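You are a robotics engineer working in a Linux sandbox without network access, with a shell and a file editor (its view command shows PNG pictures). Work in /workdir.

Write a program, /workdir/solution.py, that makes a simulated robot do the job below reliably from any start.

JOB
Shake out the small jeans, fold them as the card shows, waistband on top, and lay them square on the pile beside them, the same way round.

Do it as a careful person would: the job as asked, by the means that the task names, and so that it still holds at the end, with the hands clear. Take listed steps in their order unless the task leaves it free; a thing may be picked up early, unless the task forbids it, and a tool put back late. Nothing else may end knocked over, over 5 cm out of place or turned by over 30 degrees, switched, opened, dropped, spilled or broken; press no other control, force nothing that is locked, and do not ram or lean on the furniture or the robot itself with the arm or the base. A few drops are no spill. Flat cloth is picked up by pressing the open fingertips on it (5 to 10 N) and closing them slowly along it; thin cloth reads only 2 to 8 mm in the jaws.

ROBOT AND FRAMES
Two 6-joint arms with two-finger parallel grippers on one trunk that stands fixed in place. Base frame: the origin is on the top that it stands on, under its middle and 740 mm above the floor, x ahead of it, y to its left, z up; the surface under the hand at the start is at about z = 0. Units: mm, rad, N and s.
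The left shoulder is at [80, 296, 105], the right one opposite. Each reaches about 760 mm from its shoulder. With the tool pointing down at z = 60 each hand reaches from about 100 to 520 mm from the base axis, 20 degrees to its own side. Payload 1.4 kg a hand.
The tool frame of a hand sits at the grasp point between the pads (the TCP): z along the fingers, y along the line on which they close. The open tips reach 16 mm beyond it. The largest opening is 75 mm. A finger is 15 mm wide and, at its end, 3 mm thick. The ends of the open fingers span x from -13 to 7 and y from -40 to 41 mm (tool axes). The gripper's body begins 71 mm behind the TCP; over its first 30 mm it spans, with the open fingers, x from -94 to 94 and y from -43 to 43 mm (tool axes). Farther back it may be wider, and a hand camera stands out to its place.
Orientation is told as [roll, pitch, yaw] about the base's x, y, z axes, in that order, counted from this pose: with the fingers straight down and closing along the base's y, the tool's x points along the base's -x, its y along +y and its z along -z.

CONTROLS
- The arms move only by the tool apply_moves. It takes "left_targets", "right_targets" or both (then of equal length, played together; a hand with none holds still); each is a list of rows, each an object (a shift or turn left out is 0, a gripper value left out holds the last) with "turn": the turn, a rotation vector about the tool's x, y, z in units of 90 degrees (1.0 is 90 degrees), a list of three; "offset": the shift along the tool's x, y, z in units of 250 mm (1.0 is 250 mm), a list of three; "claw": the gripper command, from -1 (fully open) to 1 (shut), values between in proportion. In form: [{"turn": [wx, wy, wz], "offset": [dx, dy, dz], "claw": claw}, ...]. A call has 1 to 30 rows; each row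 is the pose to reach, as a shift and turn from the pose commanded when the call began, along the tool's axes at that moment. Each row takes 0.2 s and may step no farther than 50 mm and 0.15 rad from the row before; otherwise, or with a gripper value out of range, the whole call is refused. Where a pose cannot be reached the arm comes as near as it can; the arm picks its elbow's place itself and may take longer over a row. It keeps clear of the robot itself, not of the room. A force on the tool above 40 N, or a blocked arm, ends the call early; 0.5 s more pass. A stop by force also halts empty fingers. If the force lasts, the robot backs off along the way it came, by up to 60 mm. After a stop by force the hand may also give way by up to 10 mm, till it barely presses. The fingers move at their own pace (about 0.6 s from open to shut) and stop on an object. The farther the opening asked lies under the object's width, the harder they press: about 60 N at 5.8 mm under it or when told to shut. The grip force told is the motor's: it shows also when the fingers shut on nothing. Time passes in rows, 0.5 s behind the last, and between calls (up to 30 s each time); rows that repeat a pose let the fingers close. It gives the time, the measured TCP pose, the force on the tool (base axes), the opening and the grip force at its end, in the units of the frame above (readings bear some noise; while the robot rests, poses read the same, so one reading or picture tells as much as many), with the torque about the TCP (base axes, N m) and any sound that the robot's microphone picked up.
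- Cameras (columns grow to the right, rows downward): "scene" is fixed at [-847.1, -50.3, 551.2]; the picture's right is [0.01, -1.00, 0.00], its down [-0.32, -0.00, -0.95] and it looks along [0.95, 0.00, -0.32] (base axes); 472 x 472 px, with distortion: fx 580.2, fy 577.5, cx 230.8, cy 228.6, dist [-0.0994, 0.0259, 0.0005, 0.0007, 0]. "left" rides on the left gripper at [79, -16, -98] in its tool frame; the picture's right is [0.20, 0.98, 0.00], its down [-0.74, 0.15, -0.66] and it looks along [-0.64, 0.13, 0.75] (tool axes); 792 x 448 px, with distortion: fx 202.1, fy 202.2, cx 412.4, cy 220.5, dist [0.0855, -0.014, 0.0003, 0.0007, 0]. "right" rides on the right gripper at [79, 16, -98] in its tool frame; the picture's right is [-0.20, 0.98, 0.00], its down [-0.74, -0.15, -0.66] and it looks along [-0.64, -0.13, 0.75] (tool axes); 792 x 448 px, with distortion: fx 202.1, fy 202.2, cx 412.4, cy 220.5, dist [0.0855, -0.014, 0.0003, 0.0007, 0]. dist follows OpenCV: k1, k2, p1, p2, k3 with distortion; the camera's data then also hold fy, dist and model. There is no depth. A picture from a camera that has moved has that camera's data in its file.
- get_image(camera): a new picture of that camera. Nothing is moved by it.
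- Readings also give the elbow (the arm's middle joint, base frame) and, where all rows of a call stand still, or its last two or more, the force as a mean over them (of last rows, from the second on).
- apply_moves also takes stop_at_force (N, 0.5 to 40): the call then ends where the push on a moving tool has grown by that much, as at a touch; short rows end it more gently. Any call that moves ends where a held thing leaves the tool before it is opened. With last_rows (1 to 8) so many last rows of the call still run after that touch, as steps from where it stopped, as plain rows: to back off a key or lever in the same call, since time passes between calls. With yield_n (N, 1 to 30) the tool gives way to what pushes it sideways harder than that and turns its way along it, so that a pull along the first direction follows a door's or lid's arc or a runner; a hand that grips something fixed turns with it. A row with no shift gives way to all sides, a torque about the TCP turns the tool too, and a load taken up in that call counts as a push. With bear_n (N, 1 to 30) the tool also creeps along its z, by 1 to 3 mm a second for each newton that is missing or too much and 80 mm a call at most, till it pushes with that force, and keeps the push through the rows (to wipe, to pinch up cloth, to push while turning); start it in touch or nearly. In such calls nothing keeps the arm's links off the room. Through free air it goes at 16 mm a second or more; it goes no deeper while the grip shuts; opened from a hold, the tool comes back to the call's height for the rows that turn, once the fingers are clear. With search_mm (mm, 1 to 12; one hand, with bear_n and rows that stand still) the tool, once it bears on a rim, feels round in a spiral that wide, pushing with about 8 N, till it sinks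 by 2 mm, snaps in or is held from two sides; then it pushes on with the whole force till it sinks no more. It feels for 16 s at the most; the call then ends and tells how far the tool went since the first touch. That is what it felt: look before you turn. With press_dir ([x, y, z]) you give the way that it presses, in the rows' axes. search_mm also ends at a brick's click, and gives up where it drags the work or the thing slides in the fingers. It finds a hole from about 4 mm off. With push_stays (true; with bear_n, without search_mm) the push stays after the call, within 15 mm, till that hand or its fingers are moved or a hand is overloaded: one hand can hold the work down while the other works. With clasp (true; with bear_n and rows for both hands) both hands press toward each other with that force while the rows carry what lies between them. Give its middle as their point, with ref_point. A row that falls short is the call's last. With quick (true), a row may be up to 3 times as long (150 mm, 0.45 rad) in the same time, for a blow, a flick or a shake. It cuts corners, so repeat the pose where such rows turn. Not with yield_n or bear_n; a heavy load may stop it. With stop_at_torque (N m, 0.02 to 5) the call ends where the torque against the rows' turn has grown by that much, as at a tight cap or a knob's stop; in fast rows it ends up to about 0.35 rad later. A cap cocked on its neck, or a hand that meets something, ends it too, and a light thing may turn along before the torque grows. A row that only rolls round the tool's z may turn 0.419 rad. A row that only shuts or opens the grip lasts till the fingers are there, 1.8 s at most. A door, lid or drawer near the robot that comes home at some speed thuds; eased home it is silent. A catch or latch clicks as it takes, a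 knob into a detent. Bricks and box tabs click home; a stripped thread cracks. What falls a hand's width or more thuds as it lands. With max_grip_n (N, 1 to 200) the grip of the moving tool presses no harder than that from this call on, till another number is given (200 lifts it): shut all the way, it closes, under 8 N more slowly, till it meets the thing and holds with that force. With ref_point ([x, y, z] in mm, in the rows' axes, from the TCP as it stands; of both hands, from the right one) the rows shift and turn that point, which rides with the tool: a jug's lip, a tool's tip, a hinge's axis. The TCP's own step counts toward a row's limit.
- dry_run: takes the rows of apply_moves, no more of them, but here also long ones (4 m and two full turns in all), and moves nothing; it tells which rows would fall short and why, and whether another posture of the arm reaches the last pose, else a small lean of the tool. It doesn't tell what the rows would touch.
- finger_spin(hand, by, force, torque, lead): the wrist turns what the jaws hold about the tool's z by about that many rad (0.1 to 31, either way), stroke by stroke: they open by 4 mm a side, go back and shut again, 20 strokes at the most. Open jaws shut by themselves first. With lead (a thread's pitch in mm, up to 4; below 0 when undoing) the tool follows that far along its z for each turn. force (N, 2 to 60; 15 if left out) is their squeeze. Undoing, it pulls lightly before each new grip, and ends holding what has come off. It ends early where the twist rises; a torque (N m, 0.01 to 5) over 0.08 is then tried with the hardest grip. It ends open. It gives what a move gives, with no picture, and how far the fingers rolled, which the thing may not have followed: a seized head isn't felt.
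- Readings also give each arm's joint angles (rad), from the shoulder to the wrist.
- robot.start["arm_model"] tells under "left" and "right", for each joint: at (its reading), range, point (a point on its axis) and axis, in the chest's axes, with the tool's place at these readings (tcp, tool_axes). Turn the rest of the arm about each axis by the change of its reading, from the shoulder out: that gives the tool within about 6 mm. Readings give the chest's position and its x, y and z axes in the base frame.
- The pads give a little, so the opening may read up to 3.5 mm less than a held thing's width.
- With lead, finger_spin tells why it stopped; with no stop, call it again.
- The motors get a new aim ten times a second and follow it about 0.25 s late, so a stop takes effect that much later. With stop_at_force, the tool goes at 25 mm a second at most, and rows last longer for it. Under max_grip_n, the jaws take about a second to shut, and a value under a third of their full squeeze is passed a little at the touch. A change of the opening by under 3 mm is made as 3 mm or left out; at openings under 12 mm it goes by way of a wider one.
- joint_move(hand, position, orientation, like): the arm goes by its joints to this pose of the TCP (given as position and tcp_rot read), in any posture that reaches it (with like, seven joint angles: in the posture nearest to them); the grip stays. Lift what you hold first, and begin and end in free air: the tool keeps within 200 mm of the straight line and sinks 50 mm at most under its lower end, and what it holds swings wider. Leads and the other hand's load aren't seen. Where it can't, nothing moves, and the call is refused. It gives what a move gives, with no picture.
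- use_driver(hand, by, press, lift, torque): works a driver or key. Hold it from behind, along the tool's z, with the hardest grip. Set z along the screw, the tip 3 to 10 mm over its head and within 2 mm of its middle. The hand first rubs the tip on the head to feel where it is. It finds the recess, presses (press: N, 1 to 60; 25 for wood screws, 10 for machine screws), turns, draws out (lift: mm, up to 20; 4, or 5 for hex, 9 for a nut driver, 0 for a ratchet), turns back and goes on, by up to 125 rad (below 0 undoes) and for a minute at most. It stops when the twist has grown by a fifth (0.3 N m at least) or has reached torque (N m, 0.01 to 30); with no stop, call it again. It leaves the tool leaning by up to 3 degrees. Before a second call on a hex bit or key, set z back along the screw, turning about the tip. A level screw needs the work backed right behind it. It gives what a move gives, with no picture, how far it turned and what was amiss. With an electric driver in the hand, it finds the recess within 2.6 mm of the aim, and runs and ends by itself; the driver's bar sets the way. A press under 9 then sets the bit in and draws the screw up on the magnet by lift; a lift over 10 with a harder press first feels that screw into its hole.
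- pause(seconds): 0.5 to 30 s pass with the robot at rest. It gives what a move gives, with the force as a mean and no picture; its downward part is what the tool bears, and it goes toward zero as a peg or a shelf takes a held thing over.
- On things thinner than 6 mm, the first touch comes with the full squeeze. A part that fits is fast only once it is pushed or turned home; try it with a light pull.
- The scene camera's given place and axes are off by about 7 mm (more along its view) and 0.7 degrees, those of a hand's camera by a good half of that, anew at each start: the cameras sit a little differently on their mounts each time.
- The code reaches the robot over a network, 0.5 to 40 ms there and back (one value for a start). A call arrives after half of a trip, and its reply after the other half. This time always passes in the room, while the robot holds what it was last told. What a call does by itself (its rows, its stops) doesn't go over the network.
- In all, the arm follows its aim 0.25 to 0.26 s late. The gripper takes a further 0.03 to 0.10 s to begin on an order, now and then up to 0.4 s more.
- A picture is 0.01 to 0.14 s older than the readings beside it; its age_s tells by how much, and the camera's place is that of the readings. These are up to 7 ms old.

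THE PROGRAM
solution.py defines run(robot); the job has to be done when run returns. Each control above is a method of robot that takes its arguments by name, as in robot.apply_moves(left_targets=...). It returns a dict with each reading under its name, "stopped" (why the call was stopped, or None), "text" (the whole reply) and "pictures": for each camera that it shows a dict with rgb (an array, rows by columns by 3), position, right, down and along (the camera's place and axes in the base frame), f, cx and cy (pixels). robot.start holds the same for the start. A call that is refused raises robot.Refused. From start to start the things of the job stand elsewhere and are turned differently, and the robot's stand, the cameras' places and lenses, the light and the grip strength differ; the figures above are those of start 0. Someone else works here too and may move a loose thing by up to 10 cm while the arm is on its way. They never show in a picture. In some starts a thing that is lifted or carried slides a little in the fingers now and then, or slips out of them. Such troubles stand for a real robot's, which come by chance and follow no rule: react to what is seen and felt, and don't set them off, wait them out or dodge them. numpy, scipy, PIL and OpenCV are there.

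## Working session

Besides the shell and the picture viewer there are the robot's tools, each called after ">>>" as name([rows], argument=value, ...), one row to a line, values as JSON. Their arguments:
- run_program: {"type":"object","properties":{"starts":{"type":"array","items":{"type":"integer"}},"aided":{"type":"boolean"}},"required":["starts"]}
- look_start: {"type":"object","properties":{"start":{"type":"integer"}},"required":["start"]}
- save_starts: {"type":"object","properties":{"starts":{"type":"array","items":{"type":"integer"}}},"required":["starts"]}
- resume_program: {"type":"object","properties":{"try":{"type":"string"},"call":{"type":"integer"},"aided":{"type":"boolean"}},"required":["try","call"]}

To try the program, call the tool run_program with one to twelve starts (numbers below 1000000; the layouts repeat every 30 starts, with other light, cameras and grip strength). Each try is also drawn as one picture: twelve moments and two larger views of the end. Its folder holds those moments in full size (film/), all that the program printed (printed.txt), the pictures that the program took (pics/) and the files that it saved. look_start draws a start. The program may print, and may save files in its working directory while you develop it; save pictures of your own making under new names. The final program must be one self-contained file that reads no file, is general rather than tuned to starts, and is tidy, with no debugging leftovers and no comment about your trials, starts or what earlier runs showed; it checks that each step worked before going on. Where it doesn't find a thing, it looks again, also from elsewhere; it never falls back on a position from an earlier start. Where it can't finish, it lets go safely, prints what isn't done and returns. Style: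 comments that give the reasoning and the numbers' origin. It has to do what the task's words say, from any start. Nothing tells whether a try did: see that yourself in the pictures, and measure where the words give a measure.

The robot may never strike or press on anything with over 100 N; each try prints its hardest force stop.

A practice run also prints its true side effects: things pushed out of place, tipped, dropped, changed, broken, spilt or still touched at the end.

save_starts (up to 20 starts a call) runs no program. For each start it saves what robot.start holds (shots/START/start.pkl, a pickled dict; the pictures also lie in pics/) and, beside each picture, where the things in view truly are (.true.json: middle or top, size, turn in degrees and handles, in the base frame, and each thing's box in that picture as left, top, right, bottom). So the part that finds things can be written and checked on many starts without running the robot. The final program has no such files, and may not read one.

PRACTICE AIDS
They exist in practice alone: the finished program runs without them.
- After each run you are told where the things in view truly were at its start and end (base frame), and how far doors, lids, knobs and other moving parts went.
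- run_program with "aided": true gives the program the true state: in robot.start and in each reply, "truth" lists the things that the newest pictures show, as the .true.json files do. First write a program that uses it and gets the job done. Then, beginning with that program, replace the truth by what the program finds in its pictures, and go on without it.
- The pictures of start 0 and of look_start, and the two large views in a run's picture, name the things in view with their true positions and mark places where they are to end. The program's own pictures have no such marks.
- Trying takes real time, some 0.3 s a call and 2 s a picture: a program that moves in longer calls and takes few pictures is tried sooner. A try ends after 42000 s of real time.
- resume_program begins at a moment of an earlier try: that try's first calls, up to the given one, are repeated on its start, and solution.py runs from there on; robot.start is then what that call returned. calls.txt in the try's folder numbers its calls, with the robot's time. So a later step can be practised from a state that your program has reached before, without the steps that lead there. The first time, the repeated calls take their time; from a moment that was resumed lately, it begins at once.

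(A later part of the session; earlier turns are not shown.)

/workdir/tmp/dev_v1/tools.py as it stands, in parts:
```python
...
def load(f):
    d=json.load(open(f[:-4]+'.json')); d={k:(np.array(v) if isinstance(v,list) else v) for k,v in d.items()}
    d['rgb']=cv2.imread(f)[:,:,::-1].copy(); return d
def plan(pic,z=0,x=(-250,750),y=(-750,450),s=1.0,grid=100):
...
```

View /workdir/start0/pics/000_scene.png

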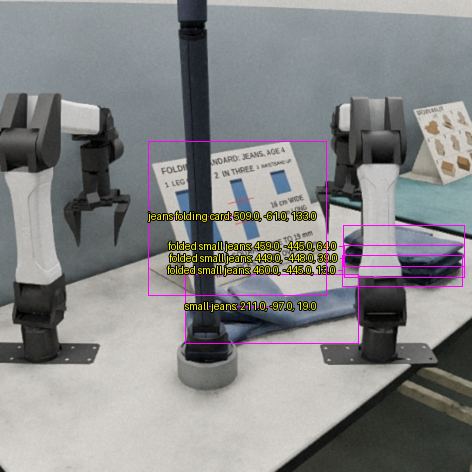

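```bash
cd /workdir; ls runs/*/pics/*right.png | awk -F/ '{print $2}' | sort | uniq -c | head -70; cat runs/011_start8/log.txt | cut -c1-220; cat runs/011_start8/calls.txt | head -20 | cut -c1-200
```

```text
      2 003_start0
      9 004_start0
      6 005_start17
      4 006_start12
      4 006_start16
      4 006_start18
      4 006_start8
      2 007_start107
      2 007_start137
      2 007_start167
      2 007_start17
      2 007_start197
      2 007_start227
      2 007_start257
      2 007_start287
      2 007_start317
      1 007_start347
      2 007_start47
      2 007_start77
      3 008_start0
      3 008_start125
      3 008_start156
      3 008_start187
      3 008_start218
      3 008_start249
      2 008_start287
      3 008_start31
      3 008_start317
      3 008_start347
      3 008_start62
      3 008_start94
      8 009_start102
      8 009_start12
      8 009_start132
      8 009_start162
      8 009_start192
      3 009_start222
      3 009_start252
      8 009_start282
      8 009_start312
      8 009_start342
      8 009_start42
      8 009_start72
      4 010_start0
      4 010_start124
      5 010_start155
      1 010_start186
      4 010_start217
      5 010_start248
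      1 010_start279
      5 010_start31
      3 010_start310
      4 010_start341
      4 010_start62
      4 010_start93
      7 011_start112
      7 011_start128
      7 011_start162
      5 011_start198
      7 011_start232
      4 011_start248
      4 011_start282
      3 011_start318
      4 011_start352
      7 011_start42
      7 011_start78
      4 011_start8
1 move t 5.4 wall 4 | l tip [294, 228, 779] F [-0.8, -0.4, -1.8] w 74.9 | r tip [397, -297, 106] F [-0.7, -0.2, 0.0] w 74.9 
plan cost 0.9 tip err [0, 0, 0, 0, 0, 0, 0, 0, 0, 0, 0, 0]
 z axes [[-0.01, -0.0, -1.0], [-0.0, 0.0, -1.0], [0.02, 0.05, -1.0], [0.06, 0.12, -0.99], [0.07, 0.03, -1.0], [0.05, 0.02, -1.0], [-0.04, 0.0, -1.0], [0.01, 0.03, -1.0], [0.09, 0.06, -0.99]]
 x az [-171, -171, -171, -173, 148, 146, 147, 146, 146]
2 move t 8.2 wall 9 | l tip [294, 229, 779] F [0.6, -0.3, -1.0] w 74.9 | r tip [323, -139, 90] F [2.1, 0.6, 1.2] w 74.9 
3 move t 17.5 wall 244 | l tip [294, 229, 779] F [0.7, -0.3, -1.1] w 74.9 | r tip [321, -133, 6] F [-1.4, 1.0, 7.3] w 4.0 
HELD 4.0
4 move t 20.4 wall 329 | l tip [294, 229, 779] F [0.8, 0.3, -0.5] w 74.9 | r tip [305, -244, 20] F [0.1, 0.4, 0.6] w 4.0 
5 move t 22.6 wall 382 | l tip [294, 229, 779] F [-0.2, -0.2, -0.3] w 74.9 | r tip [302, -245, 107] F [-0.7, -0.2, -0.9] w 60.1 
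6 move t 25.3 wall 385 | l tip [294, 229, 779] F [-0.3, -0.4, -0.5] w 74.9 | r tip [407, -388, 245] F [0.7, -0.7, -1.0] w 14.2 
7 pic right {'top_z': 65.0, 'own_corners': [[230.0, -415.0, 9.0], [337.0, -320.0, 2.0], [301.0, -154.0, 10.0], [206.0, -82.0, 2.0]], 'neck': [289.0, -59.0, 3.0], 'lies_open': 0.41}
hem a [ 285.93680892 -398.9702805 ] -1.2627155592789363 0.9668987654149532 hem b [ 357.33149145 -311.09766687] -0.759490443521091 0.473751462996006
plan cost 1.0 tip err [0, 0, 0, 0, 0, 0, 0, 0, 0]
 z axes [[-0.01, 0.0, -1.0], [-0.0, 0.01, -1.0], [-0.04, 0.13, -0.99], [-0.15, 0.42, -0.9], [-0.16, 0.49, -0.86], [-0.17, 0.52, -0.84], [-0.12, 0.43, -0.9], [-0.03, 0.32, -0.95]]
 x az [-133, -133, -134, -161, -162, -162, -162, -163]
8 move t 31.0 wall 392 | l tip [294, 229, 779] F [-0.3, -0.2, -1.9] w 74.9 | r tip [336, -290, 85] F [-0.8, -0.4, 0.1] w 50.2 
9 move t 44.1 wall 742 | l tip [294, 229, 779] F [-0.3, -1.0, 0.0] w 74.9 | r tip [345, -301, 1] F [-0.9, 0.9, 5.9] w 6.3 
HELD 6.3
10 move t 46.6 wall 809 | l tip [294, 229, 779] F [-0.9, 0.5, 0.2] w 74.9 | r tip [283, -390, 15] F [0.6, 1.0, 1.3] w 3.6 
11 move t 48.5 wall 857 | l tip [294, 229, 779] F [0.4, -0.4, -0.7] w 74.9 | r tip [294, -422, 96] F [-0.8, 1.6, -0.7] w 29.7 
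12 move t 52.4 wall 860 | l tip [294, 229, 779] F [-0.3, -0.7, 0.2] w 74.9 | r tip [407, -389, 247] F [0.9, -0.4, 0.9] w 13.5 
13 pic right {'top_z': 64.0, 'own_corners': [[230.0, -415.0, 9.0], [274.0, -402.0, 7.0], [301.0, -154.0, 10.0], [206.0, -82.0, 2.0]], 'neck': [289.0, -59.0, 3.0], 'lies_open': 0.37}
both [ 287.93680892 -401.9702805 ] -1.2627155592789363 0.9090416760449963
plan cost 52.9 tip err [0, 0, 0, 0, 0, 0, 1, 1, 5, 8, 6, 2, 1, 1, 0, 0, 0, 0, 0, 0, 1, 1, 1, 1, 1, 0, 0, 0, 0, 0, 0, 0, 0, 0, 0, 0, 0]
 z axes [[-0.01, 0.0, -1.0], [-0.0, -0.0, -1.0], [0.02, -0.03, -1.0], [0.55, 0.79, -0.28], [-0.33, 0.91, 0.25], [-0.33, 0.94, 0.05], [0.16, -0.39, -0.91], [0.17, -0.36, -0.92], [0.18, -0.41, -0.89], [0.19, -0.38, -0.9], 
 x az [-162, -162, -162, 154, -159, -160, -156, -154, -154, -152, -151]
14 move t 60.5 wall 871 | l tip [294, 229, 779] F [-0.6, -0.3, -0.3] w 74.9 | r tip [286, -393, 91] F [-1.3, 0.6, 0.4] w 55.1 
15 move t 69.1 wall 1100 | l tip [294, 229, 779] F [0.1, -0.2, 0.5] w 74.9 | r tip [283, -388, 4] F [1.4, 0.5, 7.8] w 8.6 
HELD 8.6
16 move t 75.3 wall 1238 | l tip [294, 229, 779] F [0.1, -0.8, 0.3] w 74.9 | r tip [138, 76, 641] F [-0.5, -1.1, -5.7] w 4.3 
17 pic scene {'top_z': 647.0, 'own_corners': [[148.0, 50.0, 603.0], [134.0, 81.0, 623.0], [191.0, -3.0, 50.0], [91.0, 113.0, 7.0]], 'neck': [188.0, 96.0, 23.0], 'lies_open': 0.11}
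18 move t 79.2 wall 1314 | l tip [294, 229, 779] F [0.2, -0.2, -1.1] w 74.9 | r tip [135, 74, 646] F [-0.2, 0.5, -2.4] w 4.3 
19 pic scene {'top_z': 651.0, 'own_corners': [[146.0, 49.0, 607.0], [131.0, 80.0, 627.0], [157.0, 27.0, 48.0], [66.0, 145.0, 16.0]], 'neck': [164.0, 128.0, 27.0], 'lies_open': 0.12}
20 pic left {'top_z': 651.0, 'own_corners': [[146.0, 49.0, 607.0], [131.0, 80.0, 627.0], [157.0, 29.0, 48.0], [65.0, 147.0, 16.0]], 'neck': [164.0, 129.0, 27.0], 'lies_open': 0.12}
21 move t 85.7 wall 1455 | l tip [294, 229, 779] F [-0.7, -0.5, -0.2] w 74.9 | r tip [338, -352, 116] F [2.4, -1.0, -0.1] w 4.0 
22 move t 87.0 wall 1482 | l tip [294, 229, 779] F [-0.2, 0.1, -0.3] w 74.9 | r tip [289, -256, 32] F [-0.3, 0.1, 0.7] w 4.0 
23 move t 88.9 wall 1518 | l tip [294, 229, 779] F [0.1, -0.6, -0.6] w 74.9 | r tip [273, -226, 118] F [0.4, -0.4, -1.1] w 34.6 
24 move t 93.3 wall 1526 | l tip [294, 229, 779] F [-0.1, -0.2, -0.9] w 74.9 | r tip [344, -304, 318] F [0.2, 0.4, -1.3] w 13.9 
25 pic right {'top_z': 88.0, 'own_corners': [[281.0, -308.0, 69.0], [274.0, -264.0, 26.0], [187.0, -41.0, 8.0], [118.0, 87.0, 4.0]], 'neck': [214.0, 59.0, 2.0], 'lies_open': 0.48}
hem at 335.22213372469815 fold at 478.61106686234905
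plan cost 4.4 tip err [0, 0, 0, 0, 0, 0, 0, 0, 0, 0, 0, 0, 0, 0, 0, 0, 0]
 z axes [[-0.0, -0.01, -1.0], [-0.0, 0.01, -1.0], [0.01, 0.01, -1.0], [0.03, 0.15, -0.99], [0.16, 0.23, -0.96], [-0.0, 0.23, -0.97], [-0.1, 0.32, -0.94], [-0.0, 0.2, -0.98], [0.12, 0.09, -0.99]]
 x az [-153, -153, -154, -154, -156, -155, -154, -154, -153]
26 move t 99.6 wall 1533 | l tip [294, 229, 779] F [-0.2, -0.2, -0.6] w 74.9 | r tip [208, -9, 91] F [0.4, 2.8, 1.2] w 55.4 
27 move t 103.2 wall 1616 | l tip [294, 228, 779] F [0.2, 0.1, -0.1] w 74.9 | r tip [186, 38, 16] F [-0.1, 1.0, 1.1] w 19.1 stopped in row 10 (right hand): the held thing left the tool; the commanded pose is now the meas
1 5.4 s apply_moves
2 8.2 s apply_moves
3 17.5 s apply_moves
4 20.4 s apply_moves
5 22.6 s apply_moves
6 25.3 s apply_moves
7 25.3 s get_image
8 31.0 s apply_moves
9 44.1 s apply_moves
10 46.6 s apply_moves
11 48.5 s apply_moves
12 52.4 s apply_moves
13 52.5 s get_image
14 60.5 s apply_moves
15 69.1 s apply_moves
16 75.3 s apply_moves
17 75.3 s get_image
18 79.2 s apply_moves
19 79.2 s get_image
20 79.2 s get_image
```

```bash
cd /workdir; ls -la tmp | head -60; ls runs/003_start0/pics runs/004_start0/pics pics
```

```text
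total 12464
drwxr-xr-x 44 agent agent    4096 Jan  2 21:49 .
drwxr-xr-x  9 agent agent    4096 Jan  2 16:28 ..
-rw-r--r--  1 agent agent  347967 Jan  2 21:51 a.png
-rw-r--r--  1 agent agent 1487453 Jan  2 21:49 b.png
-rw-r--r--  1 agent agent  679241 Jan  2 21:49 c.png
drwxr-xr-x  2 agent agent    4096 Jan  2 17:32 dev_v1
drwxr-xr-x  2 agent agent    4096 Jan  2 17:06 fake_start0
drwxr-xr-x  2 agent agent    4096 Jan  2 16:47 fake_start107
drwxr-xr-x  2 agent agent    4096 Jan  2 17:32 fake_start12
drwxr-xr-x  2 agent agent    4096 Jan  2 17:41 fake_start124
drwxr-xr-x  2 agent agent    4096 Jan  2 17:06 fake_start125
drwxr-xr-x  2 agent agent    4096 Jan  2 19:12 fake_start132
drwxr-xr-x  2 agent agent    4096 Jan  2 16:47 fake_start137
drwxr-xr-x  2 agent agent    4096 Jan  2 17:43 fake_start15
drwxr-xr-x  2 agent agent    4096 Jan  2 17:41 fake_start155
drwxr-xr-x  2 agent agent    4096 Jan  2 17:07 fake_start156
drwxr-xr-x  2 agent agent    4096 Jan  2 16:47 fake_start167
drwxr-xr-x  2 agent agent    4096 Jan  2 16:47 fake_start17
drwxr-xr-x  2 agent agent    4096 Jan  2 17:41 fake_start186
drwxr-xr-x  2 agent agent    4096 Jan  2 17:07 fake_start187
drwxr-xr-x  2 agent agent    4096 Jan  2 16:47 fake_start197
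drwxr-xr-x  2 agent agent    4096 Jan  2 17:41 fake_start217
drwxr-xr-x  2 agent agent    4096 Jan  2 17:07 fake_start218
drwxr-xr-x  2 agent agent    4096 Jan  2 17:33 fake_start222
drwxr-xr-x  2 agent agent    4096 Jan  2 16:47 fake_start227
drwxr-xr-x  2 agent agent    4096 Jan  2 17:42 fake_start248
drwxr-xr-x  2 agent agent    4096 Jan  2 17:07 fake_start249
drwxr-xr-x  2 agent agent    4096 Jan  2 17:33 fake_start252
drwxr-xr-x  2 agent agent    4096 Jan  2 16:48 fake_start257
drwxr-xr-x  2 agent agent    4096 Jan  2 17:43 fake_start27
drwxr-xr-x  2 agent agent    4096 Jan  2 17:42 fake_start279
drwxr-xr-x  2 agent agent    4096 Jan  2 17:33 fake_start282
drwxr-xr-x  2 agent agent    4096 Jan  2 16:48 fake_start287
drwxr-xr-x  2 agent agent    4096 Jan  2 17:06 fake_start31
drwxr-xr-x  2 agent agent    4096 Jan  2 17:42 fake_start310
drwxr-xr-x  2 agent agent    4096 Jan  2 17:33 fake_start312
drwxr-xr-x  2 agent agent    4096 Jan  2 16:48 fake_start317
drwxr-xr-x  2 agent agent    4096 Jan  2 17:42 fake_start341
drwxr-xr-x  2 agent agent    4096 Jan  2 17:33 fake_start342
drwxr-xr-x  2 agent agent    4096 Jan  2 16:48 fake_start347
drwxr-xr-x  2 agent agent    4096 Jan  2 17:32 fake_start42
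drwxr-xr-x  2 agent agent    4096 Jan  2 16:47 fake_start47
drwxr-xr-x  2 agent agent    4096 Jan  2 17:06 fake_start62
drwxr-xr-x  2 agent agent    4096 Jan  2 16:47 fake_start77
drwxr-xr-x  2 agent agent    4096 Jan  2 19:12 fake_start8
drwxr-xr-x  2 agent agent    4096 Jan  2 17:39 fake_start93
drwxr-xr-x  2 agent agent    4096 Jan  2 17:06 fake_start94
-rw-r--r--  1 agent agent       0 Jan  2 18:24 log.txt
-rw-r--r--  1 agent agent 3976972 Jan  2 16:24 m0.png
-rw-r--r--  1 agent agent 4132898 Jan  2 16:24 m1.png
-rw-r--r--  1 agent agent 1938016 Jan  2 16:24 m2.png
-rw-r--r--  1 agent agent     908 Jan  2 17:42 t.py
-rw-r--r--  1 agent agent     787 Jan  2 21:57 v.py
pics:

runs/003_start0/pics:
000_left.json
000_left.png
000_right.json
000_right.png
000_scene.json
000_scene.png
002_right.json
002_right.png

runs/004_start0/pics:
000_left.json
000_left.png
000_right.json
000_right.png
000_scene.json
000_scene.png
002_right.json
002_right.png
005_right.json
005_right.png
007_right.json
007_right.png
009_right.json
009_right.png
012_right.json
012_right.png
014_right.json
014_right.png
017_right.json
017_right.png
019_right.json
019_right.png
021_left.json
021_left.png
024_left.json
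024_left.png
026_left.json
026_left.png
```

```bash
cd /workdir; cat > tmp/v.py <<'E'
exec(open('/workdir/dev/tools.py').read())
ims=[]
for f in ['002','005','007','009','012']:
    p=load(f'/workdir/runs/004_start0/pics/{f}_right.png'); print(f,p['position'],p['along'])
    im=plan(p,z=20,x=(0,420),y=(-420,100),s=1.4,grid=50); im=np.clip(im.astype(float)*1.3,0,255).astype(np.uint8); ims.append(im)
cv2.imwrite('/workdir/tmp/a.png',np.vstack([np.hstack(ims[:2]),np.hstack(ims[2:4])]))
E
python3 tmp/v.py
```

```text
002 [ 164.7 -287.   325. ] [ 0.93 -0.13 -0.34]
005 [ 213.3 -131.4  414.2] [ 0.18 -0.3  -0.94]
007 [ 217.9 -129.5  350.1] [-0.05 -0.28 -0.96]
009 [151.5 -34.1 435.7] [ 0.29 -0.19 -0.94]
012 [ 282.6 -245.1  416.2] [-0.01 -0.35 -0.94]
```

View /workdir/tmp/a.png

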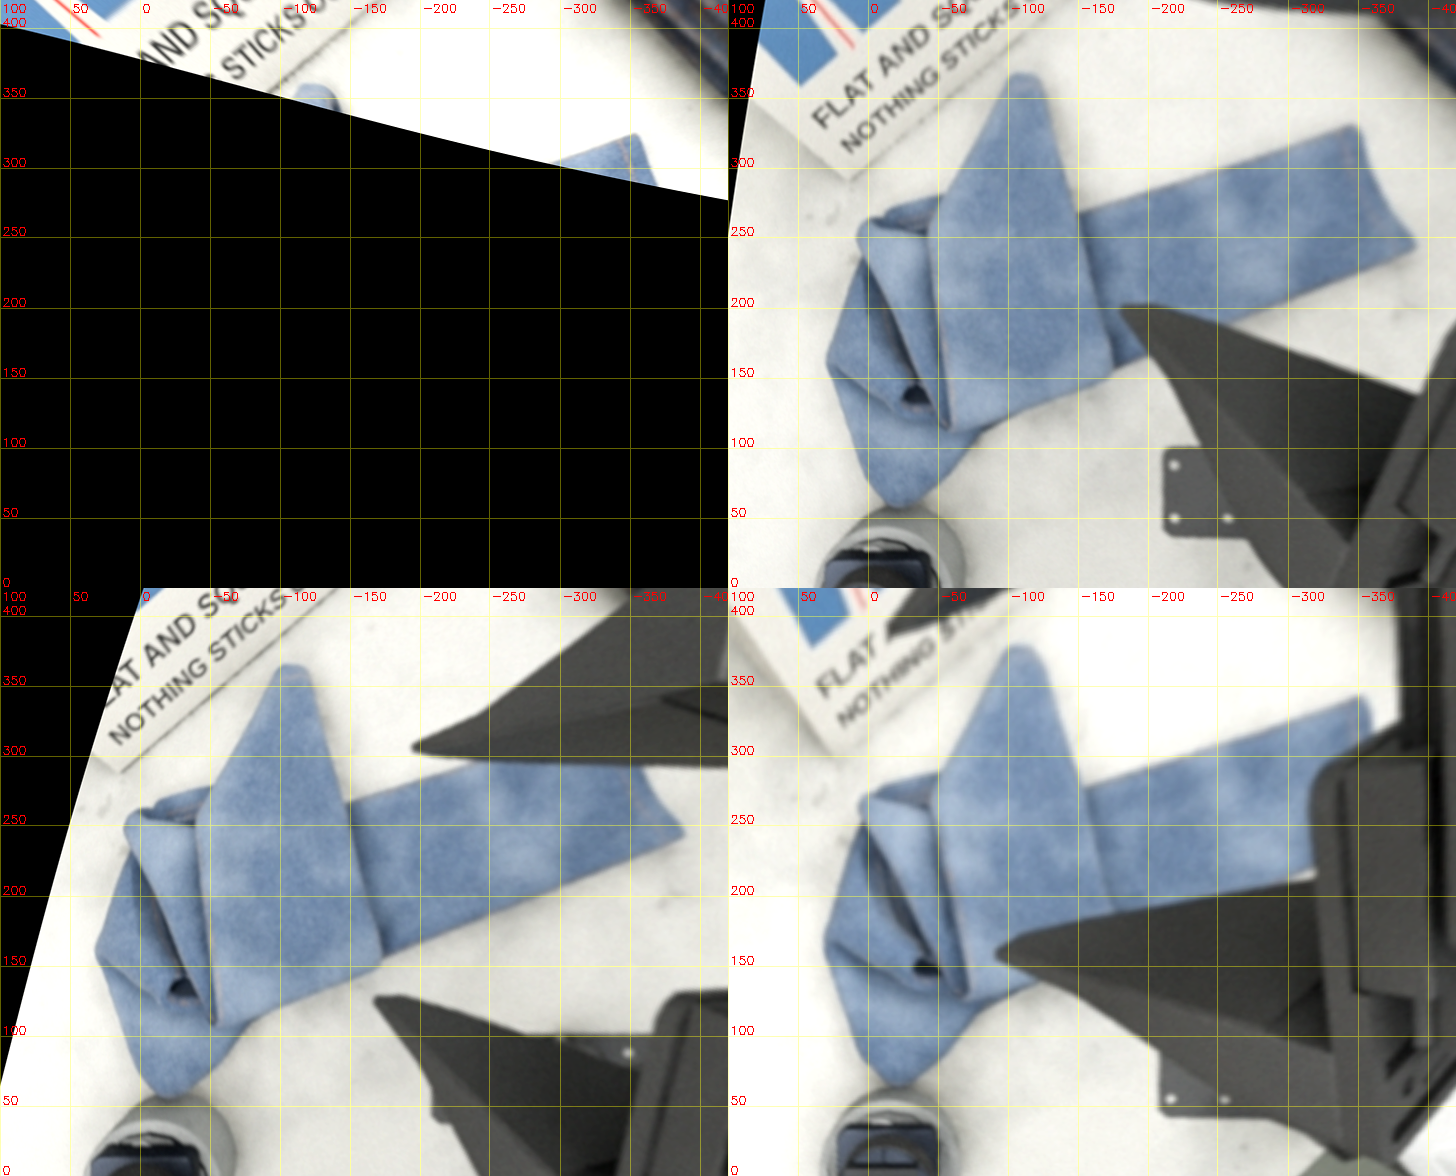

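```bash
cd /workdir; B=100,420,-330,60 S=1.15 K=4 python3 dev/grid.py 011 1 248 282 318 352; cp tmp/a.png tmp/b.png;  B=100,420,-330,60 S=1.15 K=4 python3 dev/grid.py 011 0 248 282 318 352; python3 -c "
import cv2,numpy as np
a=np.vstack([cv2.imread('tmp/a.png'),cv2.imread('tmp/b.png')]); cv2.imwrite('tmp/a.png',np.clip(a*1.3,0,255).astype(np.uint8))"; grep -h "pic\|HELD" runs/011_start{248,282,318,352}/log.txt | cut -c1-200
```

```text
HELD 4.3
7 pic right {'top_z': 67.0, 'own_corners': [[230.0, -415.0, 9.0], [292.0, -268.0, 13.0], [302.0, -153.0, 11.0], [206.0, -82.0, 2.0]], 'neck': [289.0, -58.0, 3.0], 'lies_open': 0.41}
9 pic right {'top_z': 67.0, 'own_corners': [[230.0, -415.0, 9.0], [292.0, -268.0, 13.0], [302.0, -153.0, 11.0], [206.0, -82.0, 2.0]], 'neck': [289.0, -58.0, 3.0], 'lies_open': 0.41}
HELD 3.8
15 pic scene {'top_z': 651.0, 'own_corners': [[324.0, -339.0, 15.0], [411.0, -415.0, 148.0], [377.0, -382.0, 605.0], [408.0, -439.0, 523.0]], 'neck': [367.0, -475.0, 543.0], 'lies_open': 0.13}
20 pic right {'top_z': 91.0, 'own_corners': [[357.0, -360.0, 7.0], [404.0, -272.0, 14.0], [136.0, 128.0, 16.0], [240.0, 40.0, 3.0]], 'neck': [258.0, 105.0, 3.0], 'lies_open': 0.41}
HELD 6.2
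7 pic right {'top_z': 64.0, 'own_corners': [[225.0, -419.0, 9.0], [284.0, -283.0, 17.0], [301.0, -160.0, 10.0], [207.0, -86.0, 2.0]], 'neck': [291.0, -65.0, 3.0], 'lies_open': 0.4}
9 pic right {'top_z': 64.0, 'own_corners': [[225.0, -419.0, 9.0], [284.0, -283.0, 17.0], [301.0, -160.0, 10.0], [207.0, -86.0, 2.0]], 'neck': [291.0, -65.0, 3.0], 'lies_open': 0.4}
HELD 7.8
15 pic scene {'top_z': 667.0, 'own_corners': [[340.0, -360.0, 9.0], [339.0, -469.0, 297.0], [416.0, -393.0, 503.0], [330.0, -299.0, 361.0]], 'neck': [399.0, -307.0, 448.0], 'lies_open': 0.12}
20 pic right {'top_z': 110.0, 'own_corners': [[416.0, -349.0, 2.0], [408.0, -116.0, 1.0], [306.0, 26.0, 8.0], [278.0, -111.0, 20.0]], 'neck': [252.0, -14.0, 11.0], 'lies_open': 0.41}
HELD 6.0
7 pic right {'top_z': 64.0, 'own_corners': [[235.0, -453.0, 9.0], [286.0, -298.0, 25.0], [292.0, -189.0, 9.0], [194.0, -122.0, 2.0]], 'neck': [276.0, -94.0, 3.0], 'lies_open': 0.42}
9 pic right {'top_z': 64.0, 'own_corners': [[235.0, -453.0, 9.0], [286.0, -298.0, 25.0], [292.0, -189.0, 9.0], [194.0, -122.0, 2.0]], 'neck': [276.0, -94.0, 3.0], 'lies_open': 0.42}
HELD 6.4
7 pic right {'top_z': 64.0, 'own_corners': [[234.0, -402.0, 9.0], [323.0, -241.0, 30.0], [312.0, -143.0, 9.0], [219.0, -70.0, 2.0]], 'neck': [302.0, -48.0, 2.0], 'lies_open': 0.41}
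9 pic right {'top_z': 64.0, 'own_corners': [[234.0, -402.0, 9.0], [323.0, -241.0, 30.0], [312.0, -143.0, 9.0], [219.0, -70.0, 2.0]], 'neck': [302.0, -48.0, 2.0], 'lies_open': 0.41}
HELD 7.6
14 pic scene {'top_z': 661.0, 'own_corners': [[346.0, -391.0, 12.0], [242.0, -380.0, 324.0], [307.0, -451.0, 615.0], [356.0, -456.0, 521.0]], 'neck': [311.0, -462.0, 490.0], 'lies_open': 0.13}
19 pic right {'top_z': 99.0, 'own_corners': [[372.0, -404.0, 2.0], [487.0, -241.0, 12.0], [335.0, -48.0, 2.0], [376.0, -217.0, 6.0]], 'neck': [407.0, -146.0, 3.0], 'lies_open': 0.35}
```

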